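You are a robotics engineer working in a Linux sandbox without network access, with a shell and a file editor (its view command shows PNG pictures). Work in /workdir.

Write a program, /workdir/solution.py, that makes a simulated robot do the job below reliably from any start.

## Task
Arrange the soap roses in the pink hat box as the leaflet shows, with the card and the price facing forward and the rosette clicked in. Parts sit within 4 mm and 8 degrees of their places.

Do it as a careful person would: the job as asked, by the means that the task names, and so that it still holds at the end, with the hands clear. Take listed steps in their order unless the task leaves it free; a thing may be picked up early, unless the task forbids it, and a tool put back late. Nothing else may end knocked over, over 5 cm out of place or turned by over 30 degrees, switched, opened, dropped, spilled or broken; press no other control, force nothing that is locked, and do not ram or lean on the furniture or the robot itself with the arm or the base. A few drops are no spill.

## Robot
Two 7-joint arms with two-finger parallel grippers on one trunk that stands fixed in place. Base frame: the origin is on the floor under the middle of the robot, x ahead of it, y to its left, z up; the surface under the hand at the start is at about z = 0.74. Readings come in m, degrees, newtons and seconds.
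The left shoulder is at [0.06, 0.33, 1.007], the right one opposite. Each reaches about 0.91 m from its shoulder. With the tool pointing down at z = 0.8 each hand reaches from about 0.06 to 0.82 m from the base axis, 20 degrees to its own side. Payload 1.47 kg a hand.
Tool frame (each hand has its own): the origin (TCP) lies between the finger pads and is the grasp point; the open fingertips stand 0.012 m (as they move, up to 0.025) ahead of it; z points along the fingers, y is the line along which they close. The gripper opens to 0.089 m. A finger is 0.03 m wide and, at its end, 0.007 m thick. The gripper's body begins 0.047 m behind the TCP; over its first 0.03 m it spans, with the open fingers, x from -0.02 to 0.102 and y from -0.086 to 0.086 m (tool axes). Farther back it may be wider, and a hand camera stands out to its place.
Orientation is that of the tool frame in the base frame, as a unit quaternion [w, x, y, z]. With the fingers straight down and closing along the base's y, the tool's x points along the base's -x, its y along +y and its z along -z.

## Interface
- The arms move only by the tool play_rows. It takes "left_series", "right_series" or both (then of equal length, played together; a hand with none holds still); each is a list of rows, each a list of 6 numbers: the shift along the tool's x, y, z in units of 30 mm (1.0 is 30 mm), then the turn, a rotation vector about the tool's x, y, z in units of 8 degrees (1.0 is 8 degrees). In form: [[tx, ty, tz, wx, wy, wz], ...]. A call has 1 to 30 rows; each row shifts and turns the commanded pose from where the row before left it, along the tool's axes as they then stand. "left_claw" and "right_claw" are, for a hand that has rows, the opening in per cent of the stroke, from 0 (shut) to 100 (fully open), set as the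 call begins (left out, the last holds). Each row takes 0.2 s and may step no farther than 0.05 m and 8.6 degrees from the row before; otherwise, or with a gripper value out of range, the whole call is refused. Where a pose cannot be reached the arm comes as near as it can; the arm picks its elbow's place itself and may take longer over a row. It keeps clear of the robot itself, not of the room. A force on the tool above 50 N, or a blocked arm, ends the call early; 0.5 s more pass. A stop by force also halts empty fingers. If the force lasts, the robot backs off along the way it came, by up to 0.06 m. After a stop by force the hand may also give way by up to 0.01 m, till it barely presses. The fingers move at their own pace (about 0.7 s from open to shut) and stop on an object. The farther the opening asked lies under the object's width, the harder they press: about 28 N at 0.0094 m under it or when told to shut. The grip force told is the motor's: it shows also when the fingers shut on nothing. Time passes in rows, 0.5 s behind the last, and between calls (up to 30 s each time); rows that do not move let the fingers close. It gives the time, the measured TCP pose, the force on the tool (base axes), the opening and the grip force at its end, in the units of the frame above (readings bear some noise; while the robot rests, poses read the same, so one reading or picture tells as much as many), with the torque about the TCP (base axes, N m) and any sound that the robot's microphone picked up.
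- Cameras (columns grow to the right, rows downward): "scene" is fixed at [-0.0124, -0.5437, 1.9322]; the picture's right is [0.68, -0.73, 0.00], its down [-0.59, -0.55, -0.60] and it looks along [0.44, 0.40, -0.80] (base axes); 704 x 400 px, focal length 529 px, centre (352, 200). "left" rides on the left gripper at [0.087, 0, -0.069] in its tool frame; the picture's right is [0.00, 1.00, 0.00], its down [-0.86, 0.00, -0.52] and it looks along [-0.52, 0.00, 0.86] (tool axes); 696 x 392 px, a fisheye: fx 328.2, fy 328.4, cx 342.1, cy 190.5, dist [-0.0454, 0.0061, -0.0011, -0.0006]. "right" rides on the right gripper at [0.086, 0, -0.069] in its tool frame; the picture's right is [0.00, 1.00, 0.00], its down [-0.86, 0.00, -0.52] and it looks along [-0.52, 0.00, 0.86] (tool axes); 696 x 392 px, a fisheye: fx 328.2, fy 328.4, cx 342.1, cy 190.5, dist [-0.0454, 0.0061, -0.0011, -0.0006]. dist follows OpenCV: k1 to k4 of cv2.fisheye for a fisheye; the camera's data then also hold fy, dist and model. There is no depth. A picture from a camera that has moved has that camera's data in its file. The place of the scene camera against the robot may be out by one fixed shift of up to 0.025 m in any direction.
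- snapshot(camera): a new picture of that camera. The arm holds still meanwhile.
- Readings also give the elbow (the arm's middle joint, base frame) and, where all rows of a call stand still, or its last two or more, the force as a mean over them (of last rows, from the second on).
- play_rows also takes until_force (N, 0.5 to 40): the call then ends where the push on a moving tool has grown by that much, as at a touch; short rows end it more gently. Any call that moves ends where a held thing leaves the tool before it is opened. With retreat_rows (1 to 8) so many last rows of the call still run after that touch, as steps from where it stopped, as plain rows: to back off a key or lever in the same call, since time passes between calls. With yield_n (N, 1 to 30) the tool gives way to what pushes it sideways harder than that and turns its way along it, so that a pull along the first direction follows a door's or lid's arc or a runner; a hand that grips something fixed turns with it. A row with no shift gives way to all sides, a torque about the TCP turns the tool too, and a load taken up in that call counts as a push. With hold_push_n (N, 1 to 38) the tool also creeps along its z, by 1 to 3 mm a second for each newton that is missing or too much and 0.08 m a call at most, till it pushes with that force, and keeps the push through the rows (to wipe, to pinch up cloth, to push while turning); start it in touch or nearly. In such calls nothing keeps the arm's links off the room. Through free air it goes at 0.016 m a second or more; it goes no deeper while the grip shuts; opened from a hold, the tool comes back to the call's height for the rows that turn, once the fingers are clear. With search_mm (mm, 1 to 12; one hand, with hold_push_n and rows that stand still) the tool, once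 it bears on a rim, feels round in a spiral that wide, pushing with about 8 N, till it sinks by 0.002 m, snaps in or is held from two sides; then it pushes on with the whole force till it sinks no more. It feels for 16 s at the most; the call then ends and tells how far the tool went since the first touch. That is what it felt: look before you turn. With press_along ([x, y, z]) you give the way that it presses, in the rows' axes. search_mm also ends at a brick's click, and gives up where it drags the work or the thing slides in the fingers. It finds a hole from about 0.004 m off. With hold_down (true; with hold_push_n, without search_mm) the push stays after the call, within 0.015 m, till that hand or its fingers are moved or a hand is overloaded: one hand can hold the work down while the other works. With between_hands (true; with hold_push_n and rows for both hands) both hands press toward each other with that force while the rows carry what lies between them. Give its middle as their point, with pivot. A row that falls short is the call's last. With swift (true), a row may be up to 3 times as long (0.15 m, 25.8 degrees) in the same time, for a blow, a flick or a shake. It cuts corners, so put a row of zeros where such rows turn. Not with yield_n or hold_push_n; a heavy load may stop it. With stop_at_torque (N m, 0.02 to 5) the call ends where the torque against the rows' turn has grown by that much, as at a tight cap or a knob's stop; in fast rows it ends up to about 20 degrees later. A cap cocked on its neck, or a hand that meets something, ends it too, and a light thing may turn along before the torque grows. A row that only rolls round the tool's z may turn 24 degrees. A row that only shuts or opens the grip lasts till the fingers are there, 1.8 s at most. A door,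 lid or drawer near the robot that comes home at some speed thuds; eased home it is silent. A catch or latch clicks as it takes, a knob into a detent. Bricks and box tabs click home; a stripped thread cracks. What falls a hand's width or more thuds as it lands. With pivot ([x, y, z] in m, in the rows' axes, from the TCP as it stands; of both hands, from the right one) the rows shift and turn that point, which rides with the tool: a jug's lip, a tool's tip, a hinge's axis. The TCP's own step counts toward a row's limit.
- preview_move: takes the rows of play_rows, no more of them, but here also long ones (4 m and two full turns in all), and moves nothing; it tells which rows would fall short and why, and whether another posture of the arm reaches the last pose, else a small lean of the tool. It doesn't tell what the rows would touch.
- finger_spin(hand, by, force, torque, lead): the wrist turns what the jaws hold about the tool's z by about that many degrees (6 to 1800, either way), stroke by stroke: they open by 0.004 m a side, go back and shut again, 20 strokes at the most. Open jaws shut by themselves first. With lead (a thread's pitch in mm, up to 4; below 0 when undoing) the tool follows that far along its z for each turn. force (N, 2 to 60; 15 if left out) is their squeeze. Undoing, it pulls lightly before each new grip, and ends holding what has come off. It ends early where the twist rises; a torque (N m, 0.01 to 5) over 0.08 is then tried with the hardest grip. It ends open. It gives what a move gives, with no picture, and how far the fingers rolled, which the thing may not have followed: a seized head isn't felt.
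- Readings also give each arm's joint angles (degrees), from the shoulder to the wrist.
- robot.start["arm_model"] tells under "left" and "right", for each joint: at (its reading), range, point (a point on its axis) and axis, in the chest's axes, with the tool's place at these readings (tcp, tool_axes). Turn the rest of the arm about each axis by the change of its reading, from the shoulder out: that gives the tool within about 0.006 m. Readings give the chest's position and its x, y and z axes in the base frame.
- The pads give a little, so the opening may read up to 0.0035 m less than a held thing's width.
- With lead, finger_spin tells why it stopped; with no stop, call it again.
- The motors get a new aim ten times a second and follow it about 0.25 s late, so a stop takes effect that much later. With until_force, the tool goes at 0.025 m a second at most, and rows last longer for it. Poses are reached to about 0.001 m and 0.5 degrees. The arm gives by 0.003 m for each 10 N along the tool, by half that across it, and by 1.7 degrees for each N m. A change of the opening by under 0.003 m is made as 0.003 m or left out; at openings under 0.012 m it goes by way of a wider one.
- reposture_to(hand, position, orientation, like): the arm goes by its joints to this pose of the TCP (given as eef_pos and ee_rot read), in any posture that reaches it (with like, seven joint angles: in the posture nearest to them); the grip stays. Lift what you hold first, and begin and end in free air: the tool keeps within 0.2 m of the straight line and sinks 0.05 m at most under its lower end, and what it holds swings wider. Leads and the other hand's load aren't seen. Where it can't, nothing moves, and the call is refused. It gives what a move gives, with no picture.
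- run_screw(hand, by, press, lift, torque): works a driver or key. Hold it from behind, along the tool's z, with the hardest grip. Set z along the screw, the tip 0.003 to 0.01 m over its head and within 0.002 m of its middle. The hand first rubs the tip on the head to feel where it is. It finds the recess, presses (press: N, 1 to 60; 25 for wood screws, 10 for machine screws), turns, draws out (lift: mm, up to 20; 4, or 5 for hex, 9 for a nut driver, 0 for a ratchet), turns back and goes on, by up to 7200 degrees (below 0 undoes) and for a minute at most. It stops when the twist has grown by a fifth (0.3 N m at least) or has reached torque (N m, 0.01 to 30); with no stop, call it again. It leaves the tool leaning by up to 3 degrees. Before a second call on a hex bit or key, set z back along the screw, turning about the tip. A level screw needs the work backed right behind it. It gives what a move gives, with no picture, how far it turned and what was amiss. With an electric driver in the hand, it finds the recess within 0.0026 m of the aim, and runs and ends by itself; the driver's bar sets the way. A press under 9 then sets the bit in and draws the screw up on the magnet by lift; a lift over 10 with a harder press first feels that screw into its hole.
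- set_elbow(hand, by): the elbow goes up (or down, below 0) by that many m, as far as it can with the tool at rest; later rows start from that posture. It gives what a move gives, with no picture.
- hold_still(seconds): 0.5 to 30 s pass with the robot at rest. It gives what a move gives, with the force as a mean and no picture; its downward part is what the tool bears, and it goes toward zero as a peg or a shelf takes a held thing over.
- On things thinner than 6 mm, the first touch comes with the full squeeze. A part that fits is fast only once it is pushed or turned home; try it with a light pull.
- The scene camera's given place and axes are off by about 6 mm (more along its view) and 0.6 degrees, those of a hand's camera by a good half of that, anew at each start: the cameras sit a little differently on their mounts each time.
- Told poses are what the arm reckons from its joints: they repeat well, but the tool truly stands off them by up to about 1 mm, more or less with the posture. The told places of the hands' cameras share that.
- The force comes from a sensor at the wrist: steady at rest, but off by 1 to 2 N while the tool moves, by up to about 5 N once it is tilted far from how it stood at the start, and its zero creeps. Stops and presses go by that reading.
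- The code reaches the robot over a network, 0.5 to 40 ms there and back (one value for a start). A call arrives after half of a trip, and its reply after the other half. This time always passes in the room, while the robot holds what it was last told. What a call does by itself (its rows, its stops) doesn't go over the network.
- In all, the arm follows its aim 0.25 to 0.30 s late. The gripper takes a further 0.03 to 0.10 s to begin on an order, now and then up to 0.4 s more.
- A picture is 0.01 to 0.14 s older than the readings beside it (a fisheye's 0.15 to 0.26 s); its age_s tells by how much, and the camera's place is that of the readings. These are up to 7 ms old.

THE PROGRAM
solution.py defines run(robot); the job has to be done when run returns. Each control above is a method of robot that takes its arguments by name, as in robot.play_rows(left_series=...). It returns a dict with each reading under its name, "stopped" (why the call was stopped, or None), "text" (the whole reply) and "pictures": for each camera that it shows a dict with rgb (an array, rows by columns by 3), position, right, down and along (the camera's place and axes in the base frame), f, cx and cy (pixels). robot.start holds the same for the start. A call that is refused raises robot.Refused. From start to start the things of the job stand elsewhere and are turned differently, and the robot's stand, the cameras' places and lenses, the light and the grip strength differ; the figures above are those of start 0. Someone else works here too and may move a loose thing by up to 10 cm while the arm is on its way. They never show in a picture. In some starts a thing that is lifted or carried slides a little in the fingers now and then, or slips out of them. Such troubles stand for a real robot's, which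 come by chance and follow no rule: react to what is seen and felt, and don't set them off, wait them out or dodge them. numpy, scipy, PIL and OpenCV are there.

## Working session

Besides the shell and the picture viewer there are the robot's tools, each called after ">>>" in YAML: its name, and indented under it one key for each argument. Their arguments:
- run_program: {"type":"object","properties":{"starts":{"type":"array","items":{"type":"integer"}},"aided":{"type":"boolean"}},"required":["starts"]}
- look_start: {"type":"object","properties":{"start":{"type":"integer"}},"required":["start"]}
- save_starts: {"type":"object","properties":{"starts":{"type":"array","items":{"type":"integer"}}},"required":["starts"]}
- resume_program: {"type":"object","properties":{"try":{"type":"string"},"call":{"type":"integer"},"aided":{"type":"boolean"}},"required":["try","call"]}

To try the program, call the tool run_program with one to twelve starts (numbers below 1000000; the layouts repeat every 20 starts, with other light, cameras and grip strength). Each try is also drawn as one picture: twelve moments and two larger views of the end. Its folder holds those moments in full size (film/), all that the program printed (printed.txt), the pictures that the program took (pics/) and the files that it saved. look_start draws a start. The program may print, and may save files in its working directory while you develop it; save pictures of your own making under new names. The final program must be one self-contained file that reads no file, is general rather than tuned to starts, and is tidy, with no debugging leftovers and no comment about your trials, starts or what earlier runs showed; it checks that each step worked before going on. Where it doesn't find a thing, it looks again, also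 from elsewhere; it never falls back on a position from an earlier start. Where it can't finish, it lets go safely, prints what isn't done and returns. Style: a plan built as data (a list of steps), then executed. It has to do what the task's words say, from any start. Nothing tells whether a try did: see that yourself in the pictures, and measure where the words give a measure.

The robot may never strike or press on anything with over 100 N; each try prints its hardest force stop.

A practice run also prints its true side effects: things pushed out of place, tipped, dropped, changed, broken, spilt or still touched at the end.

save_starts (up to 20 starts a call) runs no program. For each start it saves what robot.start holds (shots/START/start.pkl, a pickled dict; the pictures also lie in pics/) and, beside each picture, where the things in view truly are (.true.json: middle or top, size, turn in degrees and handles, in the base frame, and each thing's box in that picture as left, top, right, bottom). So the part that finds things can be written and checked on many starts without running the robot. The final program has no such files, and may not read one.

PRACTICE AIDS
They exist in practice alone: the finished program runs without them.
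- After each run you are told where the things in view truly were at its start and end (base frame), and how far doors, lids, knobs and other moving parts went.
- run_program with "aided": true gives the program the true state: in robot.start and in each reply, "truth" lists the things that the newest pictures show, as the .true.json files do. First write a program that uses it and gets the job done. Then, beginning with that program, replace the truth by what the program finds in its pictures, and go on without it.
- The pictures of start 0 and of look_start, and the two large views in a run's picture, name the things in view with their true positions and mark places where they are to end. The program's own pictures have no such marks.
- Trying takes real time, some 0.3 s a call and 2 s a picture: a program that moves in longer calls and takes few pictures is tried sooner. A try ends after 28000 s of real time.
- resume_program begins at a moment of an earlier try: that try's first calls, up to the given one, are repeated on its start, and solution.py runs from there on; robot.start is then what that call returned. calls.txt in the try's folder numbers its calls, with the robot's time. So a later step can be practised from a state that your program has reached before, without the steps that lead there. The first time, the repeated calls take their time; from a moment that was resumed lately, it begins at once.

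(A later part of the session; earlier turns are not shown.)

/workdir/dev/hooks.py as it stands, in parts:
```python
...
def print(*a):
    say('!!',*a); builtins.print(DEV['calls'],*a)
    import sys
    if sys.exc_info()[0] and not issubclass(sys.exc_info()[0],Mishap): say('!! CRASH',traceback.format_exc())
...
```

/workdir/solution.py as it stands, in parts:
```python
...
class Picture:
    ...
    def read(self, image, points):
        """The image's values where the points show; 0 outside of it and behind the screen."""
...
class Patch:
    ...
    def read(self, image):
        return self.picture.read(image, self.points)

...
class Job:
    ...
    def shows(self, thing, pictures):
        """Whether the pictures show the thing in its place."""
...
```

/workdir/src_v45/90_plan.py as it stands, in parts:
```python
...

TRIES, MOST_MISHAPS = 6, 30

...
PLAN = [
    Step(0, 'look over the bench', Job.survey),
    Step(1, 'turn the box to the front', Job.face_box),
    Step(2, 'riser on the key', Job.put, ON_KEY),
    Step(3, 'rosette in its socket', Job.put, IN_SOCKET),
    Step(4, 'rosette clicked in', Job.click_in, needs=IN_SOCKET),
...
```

```bash
cd /workdir; cat src/30_find.py; awk '/DROP/{f=1} f' runs/045_start142/log.txt | grep -E "PLAN card|!!|claw|shows" | cut -c1-160
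```

```text
# ---------------------------------------------------------------- finding things

def level_grid(centre, half, step):
    offsets = np.arange(-round(half / step), round(half / step) + 1) * step
    return centre + offsets[:, None, None] * X + offsets[None, :, None] * Y


def table_grid(z, step):
    x, y = np.arange(0.17, 0.95, step), np.arange(-0.62, 0.62, step)
    return x[:, None, None] * X + y[None, :, None] * Y + z * Z


def disc(radius, hollow=-1.0):
    """A round mask; its measures are in cells."""
    n = int(np.ceil(radius))
    r = np.hypot(*np.mgrid[-n:n + 1, -n:n + 1])
    return ((r <= radius) & (r > hollow)).astype(np.uint8)


def spread(image, mask):
    return cv2.filter2D(image.astype(np.float32), -1, mask / mask.sum())


def gather(image, offsets, step):
    """For each cell the sum of the image's values at these offsets from it."""
    return sum(np.roll(image, -cell, (0, 1)) for cell in np.round(offsets[:, :2] / step).astype(int))


def peaks(score, least, gap):
    """The cells where the score is highest within so many cells, best first."""
    cells = np.argwhere((score >= cv2.dilate(score, disc(gap))) & (score > least))
    kept = []
    for cell in sorted(cells.tolist(), key=lambda c: -score[c[0], c[1]]):
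        if all(np.hypot(cell[0] - k[0], cell[1] - k[1]) > gap for k in kept):
            kept.append(tuple(cell))
    return kept


def vote(pictures, colour, points):
    """How well the points have this colour in the pictures that show them, near and steep views first."""
    total, weights = 0.0, 1e-3
    for picture in pictures:
        sight = picture.eye - points
        weight = (np.maximum(sight[..., 2], 0) * 0.3 / (sight ** 2).sum(-1)) ** 2
        total = total + weight * picture.read(picture.map(colour), points)
        weights = weights + weight * picture.read(picture.seen, points)
    return total / weights


def find_holes(picture, centre, half, colour='green'):
    """The pixels of the middles of the holes in a surface of this colour on the level of centre."""
    step = 0.0005
    points = level_grid(centre, half, step)
    light = picture.read(picture.tones, points)[..., 0].copy()
    surface = picture.read(picture.map(colour), points)
    around = cv2.morphologyEx(light, cv2.MORPH_CLOSE, disc(0.007 / step))
    around = np.minimum(around, spread(light * surface, disc(16, 12)) / (spread(surface, disc(16, 12)) + 1e-3) + 0.08)
    count, labels, stats, middles = cv2.connectedComponentsWithStats((light < around - 0.24).astype(np.uint8))
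    rim = spread(surface, disc(0.0062 / step, 0.0045 / step))
    found = []
    for (_, _, w, h, area), (j, i) in zip(stats[1:], middles[1:]):
        if 130 < area < 360 and area > 0.62 * w * h and max(w, h) < 1.35 * min(w, h) and rim[round(i), round(j)] > 0.8:
            found.append(points[0, 0] + step * (i * X + j * Y))
    return picture.project(np.reshape(found, (-1, 3)))


def pair_holes(picture, pixels, holes, within):
    """Which of the holes show at which of the pixels."""
    if not len(pixels):
        return np.zeros(0, int), pixels
    gaps = norm(np.cross(picture.rays(pixels)[None], (holes - picture.eye)[:, None]))
    near = gaps.min(1) < within
    return np.flatnonzero(near), pixels[gaps.argmin(1)[near]]


def ring_of_holes(spots, holes, pose, within):
    """The level pose near the given one that lays most of the holes on the spots, turned as little as may be."""
    radius, pitch = norm(holes[0]), 360 / len(holes)
    best, most = None, 0
    for a, b in itertools.permutations(spots[:24], 2):
        half = norm(b - a) / 2
        if 0.25 * radius < half < 0.97 * radius:
            centre = (a + b) / 2 + np.cross(Z, unit(b - a)) * np.sqrt(radius ** 2 - half ** 2)
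            swing = wrap(azimuth(a - centre) - azimuth(pose[:3, 0]), pitch)
            trial = frame(centre, turn(Z, azimuth(pose[:3, 0]) + swing))
            hits = ramp(norm(carry(trial, holes)[:, None] - spots[None]).min(1), 0.006, 0.002).sum()
            if hits > most and norm(centre - pose[:3, 3]) < within:
                best, most = trial, hits
    return best, most


def fit_holes(sightings, holes, pose, slack):
    """Refines a pose by the holes' pixels in each picture; slack tells how far it may give in each way."""
    pairs = []
    for within in (0.008, 0.003):
        pairs = [(p, *pair_holes(p, pixels, carry(pose, holes), within)) for p, pixels in sightings]

        def misfit(x):
            placed = carry(nudged(pose, x * slack), holes)
            return np.concatenate([(p.project(placed[k]) - pixels).ravel() for p, k, pixels in pairs] + [0.4 * x])

        pose = nudged(pose, least_squares(misfit, np.zeros(6), loss='soft_l1').x * slack)
    return pose, sum(len(k) for _, k, _ in pairs)


def fit_ring(pictures, holes, pose, slack, within=0.03):
    """The pose of a ring of holes near the given pose and the number of sightings that bear it out."""
    sightings = [(p, find_holes(p, pose[:3, 3], norm(holes[0]) + within + 0.01)) for p in pictures]
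    trials = [ring_of_holes(p.on_level(pixels, pose[2, 3]), holes, pose, within) for p, pixels in sightings]
    best, most = max(trials, key=lambda trial: trial[1])
    return fit_holes(sightings, holes, best, slack) if most > 2.5 else (pose, 0)


def nearest_views(pictures, point, count):
    shown = [p for p in pictures if p.read(p.seen, point + ring(0.02, 6)).mean() > 0.8]
    return sorted(shown, key=lambda p: norm(p.eye - point))[:count]


def box_front(pictures, box):
    """Of the ten ways to lay the ring of holes, the one with the price's pocket and the socket in place."""
    scores, trials = [], [box @ frame(R=turn(Z, 36 * k)) for k in range(10)]
    for trial in trials:
        socket = carry(trial, SOCKET + np.r_[[0 * Z], ring(0.0065, 6)])
        dips = [np.median(light[1:]) - light[0] for p in pictures if p.read(p.seen, socket).min() > 0.9
                for light in [p.read(p.tones, socket)[:, 0]]]
        scores.append(vote(pictures, 'box', carry(trial, POCKET_TOP)).mean() + np.mean(np.clip(dips or [0], 0, 0.7)))
    return trials[int(np.argmax(scores))]


def find_box(pictures):
    points = table_grid(FOAM, 0.006)
    foam = vote(pictures, 'foam', points)
    score = spread(foam, disc(15, 10)) - spread(foam, disc(22, 18))
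    for cell in peaks(score, 0.2, 15)[:3]:
        views = nearest_views(pictures, points[cell], 4)
        if views:
            box, count = fit_ring(views, OUTER_HOLES, frame(points[cell]), [0.02, 0.02, 0.001, 0, 0, 0.3], 0.04)
            if count >= 6:
                return box_front(views, box)
    return None


def find_riser(pictures, box):
    points = table_grid(TABLE + RISER_HEIGHT + 0.004, 0.004)
    foam = vote(pictures, 'foam', points)
    score = spread(foam, disc(12, 4)) - spread(foam, disc(18, 15))
    score[norm((points - box[:3, 3])[..., :2]) < BOX_RADIUS + 0.03] = 0
    spots = [(points[cell], 0.03) for cell in peaks(score, 0.3, 12)[:3]] + [(carry(box, (RISER_HEIGHT + 0.006) * Z), 0.07)]
    for spot, within in spots:
        views = nearest_views(pictures, spot, 4)
        if views:
            riser, count = fit_ring(views, INNER_HOLES, frame(spot), [0.02, 0.02, 0.01, 0.05, 0.05, 0.3], within)
            if count >= 4:
                return riser
    return None


def calibrate(camera, pictures, box):
    """Learns how a camera sits on its mount from the box's holes; gives where it sees the box, if the pictures agree."""
    sightings = [(p, find_holes(p, box[:3, 3], 0.1)) for p in pictures]
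    slack = np.r_[0.02, 0.02, 0.003, 0, 0, 0.2, [0.008] * 3, [0.015] * 3]
    x = np.zeros(12)
    for within in (0.015, 0.004):
        holes = carry(nudged(box, x * slack), OUTER_HOLES)
        pairs = [(p, *pair_holes(p, pixels, holes, within)) for p, pixels in sightings]

        def misfit(x):
            placed, offset = carry(nudged(box, x * slack), OUTER_HOLES), nudged(np.eye(4), (x * slack)[6:])
            return np.concatenate([(p.project(placed[k], p.told @ offset) - pixels).ravel()
                                   for p, k, pixels in pairs] + [x])

        x = least_squares(misfit, x, loss='soft_l1').x
        camera.offset = nudged(np.eye(4), (x * slack)[6:])
    agree = sum(len(k) >= 5 for _, k, _ in pairs) >= 4 and np.std(misfit(x)[:-12]) < 1
    return nudged(box, x * slack)[:3, 3] if agree else None
[189 247s 232r] !! card in the tube: the card slipped out of the fingers
[278 349s 347r] PLAN card  [0. 0.] (array([ 0.5524, -0.3909,  0.7459]), 'lying', 'right', 'stick', 0.016, np.float64(3.9))
[295 392s 378r]   claw right 0.0 0.0041
[313 421s 420r]   claw left 0.0 0.0024
[346 471s 478r]   shows card 2 True [ 0.6091 -0.0199  0.9355]
[357 488s 487r] !! end: sim 488 s, real 487 s, of it robot 441 s, 324 MB
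```

```bash
cd /workdir; sed -i '/^KEY_TOP/d' src/15_const.py; sed -i 's/^TRIES, MOST_MISHAPS = 6, 30/TRIES, MOST_MISHAPS = 6, 20/' src/90_plan.py; python - <<'EOF'
p='src/10_geo.py'; s=open(p).read()
if not s.startswith('"""'):
    s='''"""Arranges the soap roses in the hat box as the leaflet shows.

The hands' cameras survey the bench, and the steps of PLAN (at the end of this file) are then carried out.
Each part is measured in the fingers, felt into its place and checked by sight. After a mishap the robot looks again.
"""
'''+s
    open(p,'w').write(s)
EOF
python mk.py final; python -c "import solution; print(len(solution.PLAN))"; head -8 solution.py; cp solution.py final_a.py
```

```text
2206 lines
23
"""Arranges the soap roses in the hat box as the leaflet shows.

The hands' cameras survey the bench, and the steps of PLAN (at the end of this file) are then carried out.
Each part is measured in the fingers, felt into its place and checked by sight. After a mishap the robot looks again.
"""
import itertools
from collections import Counter
from contextlib import contextmanager, suppress
```

>>> run_program:
  starts: [146,150,153,154,155,156,157,158,159,160]

```text
start 146: the program ran to its end; ended at 1636 s after 1083 calls; force stops 0; side effects: none; picture: runs/046_start146/film.png
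truly, at the start (base frame, m): pink hat box middle [0.406, -0.007, 0.781], turned 78.0 degrees; green foam riser middle [0.399, -0.375, 0.769], turned -166.0 degrees; pink soap rose middle [0.534, -0.212, 0.767], turned 82.0 degrees; cream soap rose middle [0.339, 0.21, 0.759], turned 163.0 degrees; pink soap rose middle [0.699, 0.224, 0.789], turned -90.0 degrees; cream soap rose middle [0.788, 0.237, 0.759], turned -125.0 degrees; pink soap rose middle [0.648, 0.051, 0.759], turned 55.0 degrees; cream soap rose middle [0.572, 0.379, 0.759], turned -176.0 degrees; pink soap rose middle [0.792, 0.335, 0.759], turned -84.0 degrees; cream soap rose middle [0.632, 0.156, 0.789], turned -90.0 degrees; pink soap rose middle [0.568, -0.41, 0.759], turned 21.0 degrees; cream soap rose middle [0.673, 0.372, 0.759], turned 122.0 degrees; red soap rose middle [0.391, 0.32, 0.759], turned -39.0 degrees; red soap rose middle [0.494, 0.421, 0.759], turned -153.0 degrees; red soap rose middle [0.643, -0.07, 0.759], turned -143.0 degrees; red soap rose middle [0.701, 0.157, 0.789], turned -90.0 degrees
truly, at the end (base frame, m): pink hat box middle [0.391, -0.007, 0.781], turned -89.0 degrees; green foam riser middle [0.397, -0.008, 0.839], turned -89.0 degrees; pink soap rose middle [0.462, -0.054, 0.827], turned 129.0 degrees; cream soap rose middle [0.419, 0.065, 0.827], turned -107.0 degrees; pink soap rose middle [0.461, 0.042, 0.827], turned -179.0 degrees; cream soap rose middle [0.332, 0.041, 0.827], turned 72.0 degrees; pink soap rose middle [0.371, 0.069, 0.827], turned 104.0 degrees; cream soap rose middle [0.425, -0.081, 0.827], turned -17.0 degrees; pink soap rose middle [0.317, -0.008, 0.827], turned 121.0 degrees; cream soap rose middle [0.478, -0.006, 0.827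], turned -119.0 degrees; pink soap rose middle [0.373, -0.079, 0.827], turned -53.0 degrees; cream soap rose middle [0.332, -0.055, 0.827], turned -57.0 degrees; red soap rose middle [0.385, -0.047, 0.861], turned -179.0 degrees; red soap rose middle [0.355, -0.008, 0.861], turned 75.0 degrees; red soap rose middle [0.43, -0.032, 0.861], turned 123.0 degrees; red soap rose middle [0.428, 0.019, 0.861], turned -143.0 degrees

start 150: the program ran to its end; ended at 1888 s after 1269 calls; force stops 0; side effects: none; picture: runs/046_start150/film.png
truly, at the start (base frame, m): pink hat box middle [0.615, 0.015, 0.781], turned -86.0 degrees; green foam riser middle [0.495, -0.175, 0.777], turned -10.0 degrees; pink soap rose middle [0.677, -0.367, 0.759], turned -145.0 degrees; cream soap rose middle [0.442, -0.036, 0.759], turned -49.0 degrees; pink soap rose middle [0.788, 0.287, 0.753], turned -26.0 degrees; cream soap rose middle [0.632, 0.426, 0.759], turned -146.0 degrees; pink soap rose middle [0.343, 0.287, 0.759], turned -160.0 degrees; cream soap rose middle [0.789, 0.359, 0.759], turned -157.0 degrees; pink soap rose middle [0.701, 0.324, 0.789], turned -93.0 degrees; cream soap rose middle [0.624, 0.194, 0.789], turned -93.0 degrees; pink soap rose middle [0.529, -0.373, 0.759], turned -94.0 degrees; cream soap rose middle [0.634, 0.328, 0.789], turned -93.0 degrees; red soap rose middle [0.563, 0.265, 0.789], turned -93.0 degrees; red soap rose middle [0.539, 0.467, 0.759], turned -28.0 degrees; red soap rose middle [0.39, 0.101, 0.759], turned 16.0 degrees; red soap rose middle [0.693, 0.19, 0.789], turned -93.0 degrees
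truly, at the end (base frame, m): pink hat box middle [0.613, 0.014, 0.781], turned -85.0 degrees; green foam riser middle [0.62, 0.015, 0.839], turned -13.0 degrees; pink soap rose middle [0.689, -0.028, 0.827], turned -40.0 degrees; cream soap rose middle [0.652, -0.059, 0.827], turned -25.0 degrees; pink soap rose middle [0.54, 0.008, 0.827], turned 10.0 degrees; cream soap rose middle [0.56, -0.038, 0.827], turned -55.0 degrees; pink soap rose middle [0.588, 0.089, 0.827], turned 128.0 degrees; cream soap rose middle [0.556, 0.056, 0.827], turned -23.0 degrees; pink soap rose middle [0.681, 0.068, 0.827], turned -167.0 degrees; cream soap rose middle [0.701, 0.022, 0.827], turned -130.0 degrees; pink soap rose middle [0.601, -0.063, 0.827], turned 82.0 degrees; cream soap rose middle [0.636, 0.093, 0.827], turned -76.0 degrees; red soap rose middle [0.655, -0.007, 0.861], turned -73.0 degrees; red soap rose middle [0.579, 0.012, 0.861], turned 128.0 degrees; red soap rose middle [0.611, -0.026, 0.861], turned 95.0 degrees; red soap rose middle [0.653, 0.04, 0.861], turned -139.0 degrees
rosette in its socket: the right hand has no room to grip the rosette
rosette in its socket: the rosette lay badly and was moved to a free spot
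pink rose in outer hole 1: the pink rose lay badly and was moved to a free spot
red rose in inner hole 1: the fingers missed the red rose

start 153: the program ran to its end; ended at 1652 s after 1103 calls; force stops 0; side effects: none; picture: runs/046_start153/film.png
truly, at the start (base frame, m): pink hat box middle [0.61, 0.021, 0.781], turned -99.0 degrees; green foam riser middle [0.568, -0.173, 0.777], turned -90.0 degrees; pink soap rose middle [0.311, -0.133, 0.759], turned 105.0 degrees; cream soap rose middle [0.427, 0.1, 0.759], turned 125.0 degrees; pink soap rose middle [0.773, 0.456, 0.759], turned -74.0 degrees; cream soap rose middle [0.5, 0.342, 0.789], turned -90.0 degrees; pink soap rose middle [0.389, 0.443, 0.759], turned -62.0 degrees; cream soap rose middle [0.789, 0.274, 0.759], turned 149.0 degrees; pink soap rose middle [0.785, 0.369, 0.759], turned -165.0 degrees; cream soap rose middle [0.365, 0.186, 0.759], turned -86.0 degrees; pink soap rose middle [0.773, -0.341, 0.759], turned 91.0 degrees; cream soap rose middle [0.633, 0.342, 0.789], turned -90.0 degrees; red soap rose middle [0.6, 0.473, 0.759], turned -133.0 degrees; red soap rose middle [0.565, 0.341, 0.789], turned -90.0 degrees; red soap rose middle [0.566, 0.208, 0.789], turned -90.0 degrees; red soap rose middle [0.701, 0.208, 0.789], turned -90.0 degrees
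truly, at the end (base frame, m): pink hat box middle [0.606, 0.02, 0.781], turned -99.0 degrees; green foam riser middle [0.612, 0.019, 0.839], turned -99.0 degrees; pink soap rose middle [0.684, 0.057, 0.827], turned -152.0 degrees; cream soap rose middle [0.628, -0.056, 0.827], turned 3.0 degrees; pink soap rose middle [0.577, -0.053, 0.827], turned 98.0 degrees; cream soap rose middle [0.647, 0.091, 0.827], turned -102.0 degrees; pink soap rose middle [0.533, 0.031, 0.827], turned 153.0 degrees; cream soap rose middle [0.546, -0.017, 0.827], turned -83.0 degrees; pink soap rose middle [0.67, -0.038, 0.827], turned -129.0 degrees; cream soap rose middle [0.555, 0.074, 0.827], turned 50.0 degrees; pink soap rose middle [0.599, 0.098, 0.827], turned 51.0 degrees; cream soap rose middle [0.693, 0.007, 0.827], turned -141.0 degrees; red soap rose middle [0.571, 0.025, 0.861], turned 40.0 degrees; red soap rose middle [0.605, 0.06, 0.861], turned -153.0 degrees; red soap rose middle [0.65, 0.036, 0.861], turned -69.0 degrees; red soap rose middle [0.641, -0.011, 0.861], turned -129.0 degrees
pink rose in outer hole 1: the pink rose slipped out of the fingers

start 154: the program ran to its end; ended at 1629 s after 1085 calls; force stops 0; side effects: none; picture: runs/046_start154/film.png
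truly, at the start (base frame, m): pink hat box middle [0.623, 0.018, 0.781], turned -93.0 degrees; green foam riser middle [0.498, -0.162, 0.777], turned -89.0 degrees; pink soap rose middle [0.694, -0.137, 0.789], turned -89.0 degrees; cream soap rose middle [0.393, 0.217, 0.759], turned -113.0 degrees; pink soap rose middle [0.699, 0.274, 0.789], turned -90.0 degrees; cream soap rose middle [0.411, 0.383, 0.759], turned 42.0 degrees; pink soap rose middle [0.5, 0.208, 0.789], turned -90.0 degrees; cream soap rose middle [0.292, 0.211, 0.759], turned -128.0 degrees; pink soap rose middle [0.682, 0.453, 0.759], turned -6.0 degrees; cream soap rose middle [0.632, 0.207, 0.789], turned -90.0 degrees; pink soap rose middle [0.704, -0.369, 0.759], turned 84.0 degrees; cream soap rose middle [0.789, 0.415, 0.759], turned 161.0 degrees; red soap rose middle [0.591, 0.448, 0.759], turned 170.0 degrees; red soap rose middle [0.421, 0.033, 0.759], turned 52.0 degrees; red soap rose middle [0.513, 0.454, 0.759], turned 21.0 degrees; red soap rose middle [0.775, 0.315, 0.759], turned 78.0 degrees
truly, at the end (base frame, m): pink hat box middle [0.619, 0.017, 0.781], turned -93.0 degrees; green foam riser middle [0.625, 0.016, 0.839], turned -93.0 degrees; pink soap rose middle [0.693, 0.062, 0.827], turned -95.0 degrees; cream soap rose middle [0.567, 0.063, 0.827], turned 93.0 degrees; pink soap rose middle [0.604, 0.09, 0.827], turned -125.0 degrees; cream soap rose middle [0.559, -0.028, 0.827], turned 135.0 degrees; pink soap rose middle [0.69, -0.032, 0.827], turned -63.0 degrees; cream soap rose middle [0.648, -0.061, 0.827], turned 42.0 degrees; pink soap rose middle [0.545, 0.021, 0.827], turned 14.0 degrees; cream soap rose middle [0.705, 0.016, 0.827], turned -111.0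 degrees; pink soap rose middle [0.597, -0.059, 0.827], turned 33.0 degrees; cream soap rose middle [0.655, 0.092, 0.827], turned 132.0 degrees; red soap rose middle [0.61, -0.022, 0.861], turned -41.0 degrees; red soap rose middle [0.661, 0.036, 0.861], turned 93.0 degrees; red soap rose middle [0.583, 0.018, 0.861], turned 46.0 degrees; red soap rose middle [0.659, -0.007, 0.861], turned -134.0 degrees
cream rose in outer hole 8: the cream rose slipped out of the fingers

start 155: the program ran to its end; ended at 1672 s after 1120 calls; force stops 0; side effects: none; picture: runs/046_start155/film.png
truly, at the start (base frame, m): pink hat box middle [0.599, 0.007, 0.781], turned 179.0 degrees; green foam riser middle [0.568, -0.173, 0.777], turned -90.0 degrees; pink soap rose middle [0.61, -0.377, 0.759], turned -18.0 degrees; cream soap rose middle [0.386, 0.177, 0.759], turned -136.0 degrees; pink soap rose middle [0.393, 0.441, 0.753], turned -128.0 degrees; cream soap rose middle [0.739, 0.45, 0.759], turned -111.0 degrees; pink soap rose middle [0.5, 0.208, 0.789], turned -90.0 degrees; cream soap rose middle [0.632, 0.274, 0.789], turned -90.0 degrees; pink soap rose middle [0.626, 0.441, 0.759], turned 14.0 degrees; cream soap rose middle [0.632, 0.206, 0.789], turned -90.0 degrees; pink soap rose middle [0.834, -0.286, 0.759], turned -132.0 degrees; cream soap rose middle [0.633, 0.341, 0.789], turned -90.0 degrees; red soap rose middle [0.498, 0.447, 0.759], turned -74.0 degrees; red soap rose middle [0.772, 0.286, 0.759], turned -138.0 degrees; red soap rose middle [0.795, 0.362, 0.759], turned -144.0 degrees; red soap rose middle [0.701, 0.207, 0.789], turned -90.0 degrees
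truly, at the end (base frame, m): pink hat box middle [0.501, 0.034, 0.781], turned -89.0 degrees; green foam riser middle [0.508, 0.033, 0.839], turned -89.0 degrees; pink soap rose middle [0.482, 0.11, 0.827], turned -129.0 degrees; cream soap rose middle [0.444, -0.015, 0.827], turned -145.0 degrees; pink soap rose middle [0.427, 0.032, 0.827], turned 85.0 degrees; cream soap rose middle [0.587, 0.032, 0.827], turned 64.0 degrees; pink soap rose middle [0.572, 0.083, 0.827], turned -75.0 degrees; cream soap rose middle [0.534, -0.042, 0.827], turned -64.0 degrees; pink soap rose middle [0.574, -0.012, 0.827], turned 25.0 degrees; cream soap rose middle [0.533, 0.11, 0.827], turned -95.0 degrees; pink soap rose middle [0.482, -0.042, 0.827], turned 49.0 degrees; cream soap rose middle [0.442, 0.079, 0.827], turned -145.0 degrees; red soap rose middle [0.494, -0.006, 0.861], turned -59.0 degrees; red soap rose middle [0.542, 0.012, 0.861], turned -24.0 degrees; red soap rose middle [0.466, 0.032, 0.861], turned 121.0 degrees; red soap rose middle [0.539, 0.059, 0.861], turned -117.0 degrees
turn the box to the front: the fingers missed the key
cream rose in outer hole 6: the cream rose slipped out of the fingers

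start 156: the program ran to its end; ended at 1550 s after 1023 calls; force stops 0; side effects: none; picture: runs/046_start156/film.png
truly, at the start (base frame, m): pink hat box middle [0.634, 0.012, 0.781], turned -91.0 degrees; green foam riser middle [0.585, -0.192, 0.777], turned -90.0 degrees; pink soap rose middle [0.317, -0.175, 0.759], turned 19.0 degrees; cream soap rose middle [0.5, 0.275, 0.789], turned -90.0 degrees; pink soap rose middle [0.856, 0.294, 0.759], turned 102.0 degrees; cream soap rose middle [0.5, 0.342, 0.789], turned -90.0 degrees; pink soap rose middle [0.412, 0.144, 0.759], turned -90.0 degrees; cream soap rose middle [0.632, 0.274, 0.789], turned -90.0 degrees; pink soap rose middle [0.584, 0.452, 0.759], turned -141.0 degrees; cream soap rose middle [0.691, 0.438, 0.759], turned 141.0 degrees; pink soap rose middle [0.805, -0.364, 0.759], turned -99.0 degrees; cream soap rose middle [0.49, 0.469, 0.759], turned 81.0 degrees; red soap rose middle [0.368, 0.335, 0.759], turned 107.0 degrees; red soap rose middle [0.391, 0.217, 0.759], turned -99.0 degrees; red soap rose middle [0.382, 0.025, 0.759], turned 92.0 degrees; red soap rose middle [0.701, 0.207, 0.789], turned -90.0 degrees
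truly, at the end (base frame, m): pink hat box middle [0.633, 0.012, 0.781], turned -91.0 degrees; green foam riser middle [0.638, 0.012, 0.839], turned -91.0 degrees; pink soap rose middle [0.615, 0.089, 0.827], turned 131.0 degrees; cream soap rose middle [0.666, 0.088, 0.827], turned -88.0 degrees; pink soap rose middle [0.7, -0.033, 0.827], turned -138.0 degrees; cream soap rose middle [0.663, -0.065, 0.827], turned 111.0 degrees; pink soap rose middle [0.701, 0.057, 0.827], turned -5.0 degrees; cream soap rose middle [0.72, 0.01, 0.827], turned -121.0 degrees; pink soap rose middle [0.559, 0.014, 0.827], turned 23.0 degrees; cream soap rose middle [0.574, 0.059, 0.827], turned 123.0 degrees; pink soap rose middle [0.612, -0.064, 0.827], turned 53.0 degrees; cream soap rose middle [0.573, -0.033, 0.827], turned 0.0 degrees; red soap rose middle [0.624, -0.027, 0.861], turned 32.0 degrees; red soap rose middle [0.625, 0.051, 0.861], turned -121.0 degrees; red soap rose middle [0.673, -0.011, 0.861], turned -157.0 degrees; red soap rose middle [0.673, 0.034, 0.861], turned -97.0 degrees

start 157: the program ran to its end; ended at 1566 s after 1052 calls; force stops 0; side effects: none; picture: runs/046_start157/film.png
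truly, at the start (base frame, m): pink hat box middle [0.625, 0.022, 0.781], turned -103.0 degrees; green foam riser middle [0.568, -0.214, 0.777], turned -95.0 degrees; pink soap rose middle [0.467, -0.242, 0.767], turned 156.0 degrees; cream soap rose middle [0.42, 0.456, 0.759], turned -49.0 degrees; pink soap rose middle [0.353, 0.033, 0.759], turned -140.0 degrees; cream soap rose middle [0.5, 0.342, 0.789], turned -90.0 degrees; pink soap rose middle [0.5, 0.208, 0.789], turned -90.0 degrees; cream soap rose middle [0.786, 0.341, 0.759], turned -124.0 degrees; pink soap rose middle [0.701, 0.342, 0.789], turned -90.0 degrees; cream soap rose middle [0.632, 0.206, 0.789], turned -90.0 degrees; pink soap rose middle [0.383, -0.074, 0.759], turned 44.0 degrees; cream soap rose middle [0.308, 0.213, 0.759], turned -131.0 degrees; red soap rose middle [0.764, 0.464, 0.759], turned -177.0 degrees; red soap rose middle [0.641, 0.431, 0.759], turned 47.0 degrees; red soap rose middle [0.566, 0.207, 0.789], turned -90.0 degrees; red soap rose middle [0.701, 0.207, 0.789], turned -90.0 degrees
truly, at the end (base frame, m): pink hat box middle [0.623, 0.021, 0.781], turned -103.0 degrees; green foam riser middle [0.628, 0.02, 0.839], turned -31.0 degrees; pink soap rose middle [0.551, 0.038, 0.827], turned 163.0 degrees; cream soap rose middle [0.556, -0.013, 0.827], turned 126.0 degrees; pink soap rose middle [0.587, -0.049, 0.827], turned 77.0 degrees; cream soap rose middle [0.671, 0.089, 0.827], turned -48.0 degrees; pink soap rose middle [0.704, 0.051, 0.827], turned -1.0 degrees; cream soap rose middle [0.636, -0.061, 0.827], turned -14.0 degrees; pink soap rose middle [0.682, -0.037, 0.827], turned -148.0 degrees; cream soap rose middle [0.708, 0.002, 0.827], turned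 -114.0 degrees; pink soap rose middle [0.621, 0.1, 0.827], turned 155.0 degrees; cream soap rose middle [0.576, 0.079, 0.827], turned 93.0 degrees; red soap rose middle [0.588, 0.028, 0.861], turned -25.0 degrees; red soap rose middle [0.607, -0.016, 0.861], turned 107.0 degrees; red soap rose middle [0.667, 0.035, 0.861], turned -61.0 degrees; red soap rose middle [0.655, -0.012, 0.861], turned -132.0 degrees
pink rose in outer hole 1: the pink rose slipped out of the fingers

start 158: the program ran to its end; ended at 1781 s after 1157 calls; force stops 0; side effects: none; picture: runs/046_start158/film.png
truly, at the start (base frame, m): pink hat box middle [0.631, -0.038, 0.781], turned -97.0 degrees; green foam riser middle [0.438, -0.222, 0.774], turned 7.0 degrees; pink soap rose middle [0.604, -0.248, 0.767], turned -175.0 degrees; cream soap rose middle [0.34, 0.254, 0.759], turned 71.0 degrees; pink soap rose middle [0.699, 0.224, 0.789], turned -90.0 degrees; cream soap rose middle [0.422, 0.225, 0.759], turned 1.0 degrees; pink soap rose middle [0.5, 0.158, 0.789], turned -90.0 degrees; cream soap rose middle [0.794, 0.251, 0.759], turned 161.0 degrees; pink soap rose middle [0.578, 0.413, 0.759], turned 68.0 degrees; cream soap rose middle [0.453, -0.048, 0.759], turned -27.0 degrees; pink soap rose middle [0.533, -0.42, 0.759], turned 53.0 degrees; cream soap rose middle [0.633, 0.291, 0.789], turned -90.0 degrees; red soap rose middle [0.695, 0.419, 0.759], turned 156.0 degrees; red soap rose middle [0.384, 0.345, 0.759], turned 108.0 degrees; red soap rose middle [0.398, 0.092, 0.759], turned 164.0 degrees; red soap rose middle [0.701, 0.157, 0.789], turned -90.0 degrees
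truly, at the end (base frame, m): pink hat box middle [0.628, -0.038, 0.781], turned -96.0 degrees; green foam riser middle [0.634, -0.039, 0.839], turned 48.0 degrees; pink soap rose middle [0.604, -0.108, 0.827], turned -126.0 degrees; cream soap rose middle [0.57, -0.078, 0.827], turned 132.0 degrees; pink soap rose middle [0.694, -0.094, 0.827], turned -115.0 degrees; cream soap rose middle [0.576, 0.016, 0.827], turned 126.0 degrees; pink soap rose middle [0.704, 0.002, 0.827], turned -49.0 degrees; cream soap rose middle [0.652, -0.118, 0.827], turned 11.0 degrees; pink soap rose middle [0.618, 0.04, 0.827], turned 8.0 degrees; cream soap rose middle [0.669, 0.034, 0.827], turned -21.0 degrees; pink soap rose middle [0.555, -0.031, 0.827], turned 42.0 degrees; cream soap rose middle [0.715, -0.048, 0.827], turned -75.0 degrees; red soap rose middle [0.593, -0.037, 0.861], turned 26.0 degrees; red soap rose middle [0.618, -0.077, 0.861], turned 40.0 degrees; red soap rose middle [0.665, -0.068, 0.861], turned -162.0 degrees; red soap rose middle [0.671, -0.02, 0.861], turned -69.0 degrees
rosette in its socket: the left hand has no room to hold out the rosette
rosette in its socket: the left hand has no room to hold out the rosette
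pink rose in outer hole 9: the pink rose is not where it was expected

start 159: the program ran to its end; ended at 1801 s after 1203 calls; force stops 0; side effects: none; picture: runs/046_start159/film.png
truly, at the start (base frame, m): pink hat box middle [0.618, 0.05, 0.781], turned -92.0 degrees; green foam riser middle [0.558, -0.157, 0.777], turned -93.0 degrees; pink soap rose middle [0.8, -0.232, 0.759], turned 74.0 degrees; cream soap rose middle [0.383, 0.022, 0.759], turned 79.0 degrees; pink soap rose middle [0.789, 0.326, 0.759], turned 104.0 degrees; cream soap rose middle [0.705, 0.45, 0.759], turned -147.0 degrees; pink soap rose middle [0.42, 0.399, 0.759], turned -176.0 degrees; cream soap rose middle [0.632, 0.274, 0.789], turned -90.0 degrees; pink soap rose middle [0.701, 0.342, 0.789], turned -90.0 degrees; cream soap rose middle [0.632, 0.207, 0.789], turned -90.0 degrees; pink soap rose middle [0.407, -0.394, 0.759], turned 119.0 degrees; cream soap rose middle [0.594, 0.434, 0.759], turned 145.0 degrees; red soap rose middle [0.268, 0.122, 0.759], turned -111.0 degrees; red soap rose middle [0.512, 0.416, 0.759], turned 132.0 degrees; red soap rose middle [0.566, 0.208, 0.789], turned -90.0 degrees; red soap rose middle [0.418, 0.133, 0.759], turned 13.0 degrees
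truly, at the end (base frame, m): pink hat box middle [0.615, 0.048, 0.781], turned -91.0 degrees; green foam riser middle [0.622, 0.049, 0.839], turned -92.0 degrees; pink soap rose middle [0.598, 0.125, 0.827], turned 71.0 degrees; cream soap rose middle [0.558, 0.097, 0.827], turned 61.0 degrees; pink soap rose middle [0.686, 0.001, 0.827], turned 142.0 degrees; cream soap rose middle [0.645, -0.024, 0.827], turned 115.0 degrees; pink soap rose middle [0.595, -0.023, 0.827], turned 44.0 degrees; cream soap rose middle [0.646, 0.124, 0.827], turned -146.0 degrees; pink soap rose middle [0.686, 0.095, 0.827], turned -76.0 degrees; cream soap rose middle [0.702, 0.047, 0.827], turned -133.0 degrees; pink soap rose middle [0.541, 0.049, 0.827], turned 119.0 degrees; cream soap rose middle [0.558, 0.006, 0.827], turned 36.0 degrees; red soap rose middle [0.607, 0.01, 0.861], turned 73.0 degrees; red soap rose middle [0.58, 0.05, 0.861], turned 30.0 degrees; red soap rose middle [0.654, 0.074, 0.861], turned -40.0 degrees; red soap rose middle [0.608, 0.088, 0.861], turned -49.0 degrees
cream rose in outer hole 4: the cream rose slipped out of the fingers
pink rose in outer hole 3: the pink rose slipped out of the fingers
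red rose in inner hole 3: the red rose slipped out of the fingers

start 160: the program ran to its end; ended at 1515 s after 1014 calls; force stops 0; side effects: none; picture: runs/046_start160/film.png
truly, at the start (base frame, m): pink hat box middle [0.616, 0.036, 0.781], turned -81.0 degrees; green foam riser middle [0.38, -0.041, 0.769], turned 19.0 degrees; pink soap rose middle [0.456, -0.395, 0.759], turned -27.0 degrees; cream soap rose middle [0.332, 0.179, 0.759], turned -52.0 degrees; pink soap rose middle [0.784, 0.373, 0.759], turned 36.0 degrees; cream soap rose middle [0.393, 0.387, 0.759], turned 89.0 degrees; pink soap rose middle [0.496, 0.207, 0.789], turned -91.0 degrees; cream soap rose middle [0.582, 0.447, 0.759], turned -171.0 degrees; pink soap rose middle [0.7, 0.337, 0.789], turned -91.0 degrees; cream soap rose middle [0.628, 0.203, 0.789], turned -91.0 degrees; pink soap rose middle [0.321, -0.188, 0.759], turned 44.0 degrees; cream soap rose middle [0.407, 0.305, 0.756], turned 159.0 degrees; red soap rose middle [0.564, 0.273, 0.789], turned -91.0 degrees; red soap rose middle [0.564, 0.339, 0.789], turned -91.0 degrees; red soap rose middle [0.563, 0.205, 0.789], turned -91.0 degrees; red soap rose middle [0.683, 0.446, 0.759], turned 169.0 degrees
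truly, at the end (base frame, m): pink hat box middle [0.613, 0.036, 0.781], turned -80.0 degrees; green foam riser middle [0.619, 0.037, 0.839], turned 64.0 degrees; pink soap rose middle [0.54, 0.024, 0.827], turned 158.0 degrees; pink soap rose middle [0.606, -0.038, 0.827], turned 98.0 degrees; cream soap rose middle [0.562, -0.019, 0.827], turned 58.0 degrees; pink soap rose middle [0.675, 0.095, 0.827], turned -115.0 degrees; cream soap rose middle [0.547, 0.074, 0.827], turned -2.0 degrees; pink soap rose middle [0.691, 0.001, 0.827], turned -141.0 degrees; cream soap rose middle [0.699, 0.051, 0.827], turned -98.0 degrees; pink soap rose middle [0.581, 0.109, 0.827], turned 142.0 degrees; cream soap rose middle [0.657, -0.034, 0.827], turned -158.0 degrees; red soap rose middle [0.656, 0.018, 0.861], turned -71.0 degrees; red soap rose middle [0.602, 0.074, 0.861], turned -99.0 degrees; red soap rose middle [0.647, 0.067, 0.861], turned -98.0 degrees; red soap rose middle [0.579, 0.029, 0.861], turned 41.0 degrees; red soap rose middle [0.614, -0.004, 0.861], turned 100.0 degrees
```

```bash
cd /workdir; cmp solution.py final_a.py && echo same; ls runs/046_start146 runs/046_start146/film; for d in runs/046_start*; do echo $d $(grep -c -i snap\\b $d/calls.txt) $(cat $d/printed.txt | grep -c "not done"); done; tail -3 runs/046_start146/calls.txt | cut -c1-250; ls runs/046_start146/pics | tail -6
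```

```text
same
runs/046_start146:
calls.txt
film
film.png
pics
printed.txt
solution.py

runs/046_start146/film:
00_0s.png
01_48s.png
02_95s.png
03_159s.png
04_247s.png
05_385s.png
06_587s.png
07_763s.png
08_943s.png
09_1103s.png
10_1361s.png
11_1636s.png
runs/046_start146 0 0
runs/046_start150 0 0
runs/046_start153 0 0
runs/046_start154 0 0
runs/046_start155 0 0
runs/046_start156 0 0
runs/046_start157 0 0
runs/046_start158 0 0
runs/046_start159 0 0
runs/046_start160 0 0
1080 1631.5 s snapshot
1081 1634.3 s reposture_to
1082 1636.0 s reposture_to
986_right.json
986_right.png
991_left.json
991_left.png
999_left.json
999_left.png
```

View /workdir/runs/046_start160/film.png

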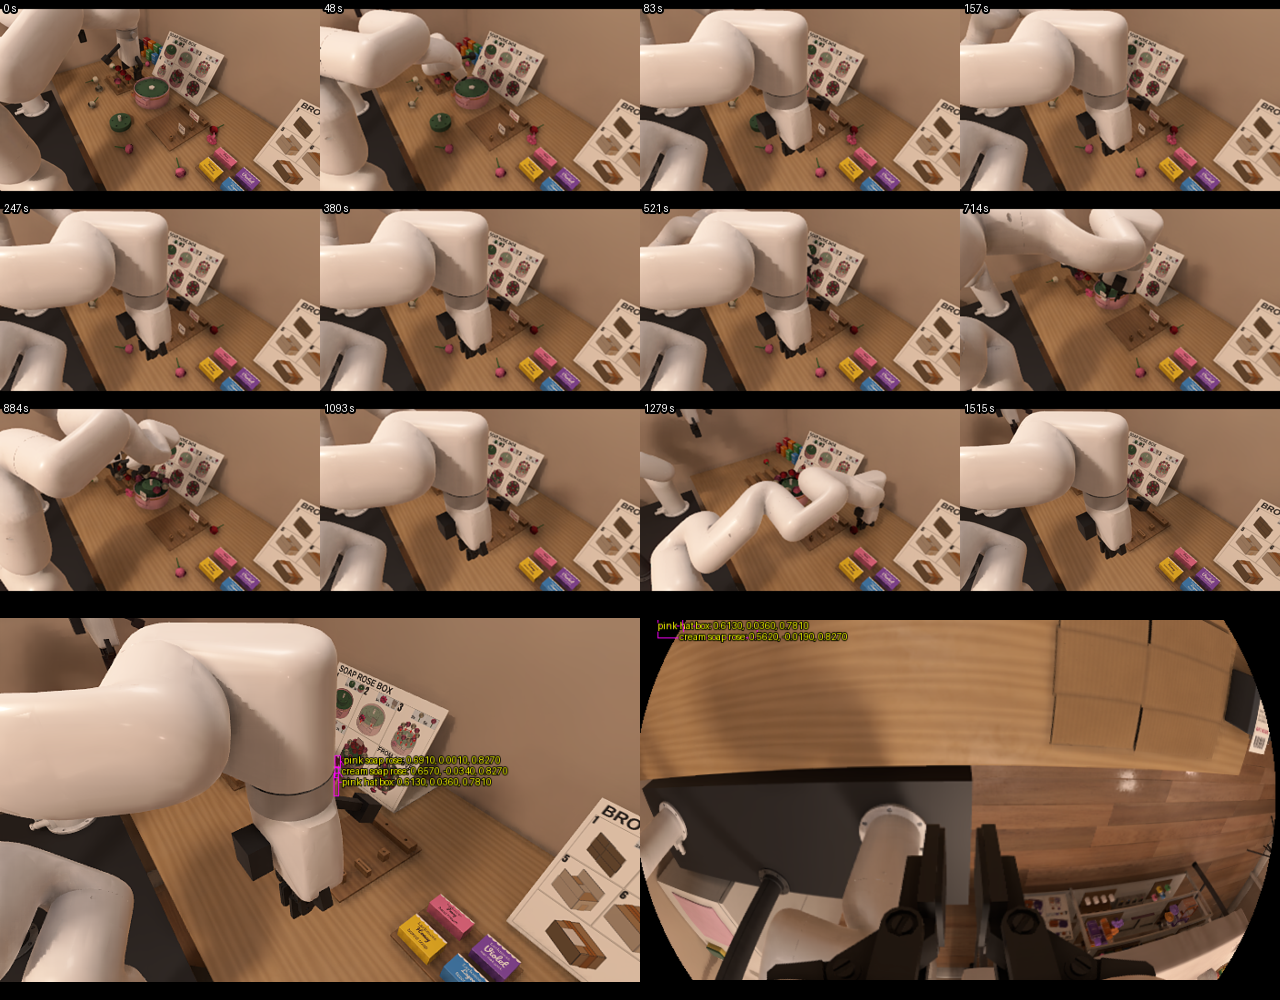

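```bash
cd /workdir; cat > endv.py <<'EOF'
import sys,glob,os,cv2,numpy as np
run=sys.argv[1]; starts=sys.argv[2:]
rows=[]
for s in starts:
    P=sorted(glob.glob(f'runs/{run}_start{s}/pics/*.png'),key=lambda p:int(os.path.basename(p).split('_')[0]))
    P=[p for p in P if 'scene' not in p][-2:]
    two=[]
    for p in P:
        im=cv2.imread(p)[:,130:570]; im=np.clip(im*1.25,0,255).astype(np.uint8)
        cv2.putText(im,f'{s} {os.path.basename(p)}',(4,16),0,.5,(0,255,0),2); two.append(im)
    rows.append(np.hstack(two))
if len(rows)%2: rows.append(rows[0]*0)
cv2.imwrite('v/end_%s.png'%starts[0],np.vstack([np.hstack(rows[k:k+2]) for k in range(0,len(rows),2)]))
EOF
python endv.py 046 146 150 153 154; python endv.py 046 155 156 157 158; python endv.py 046 159 160
```

```text
(no output)
```

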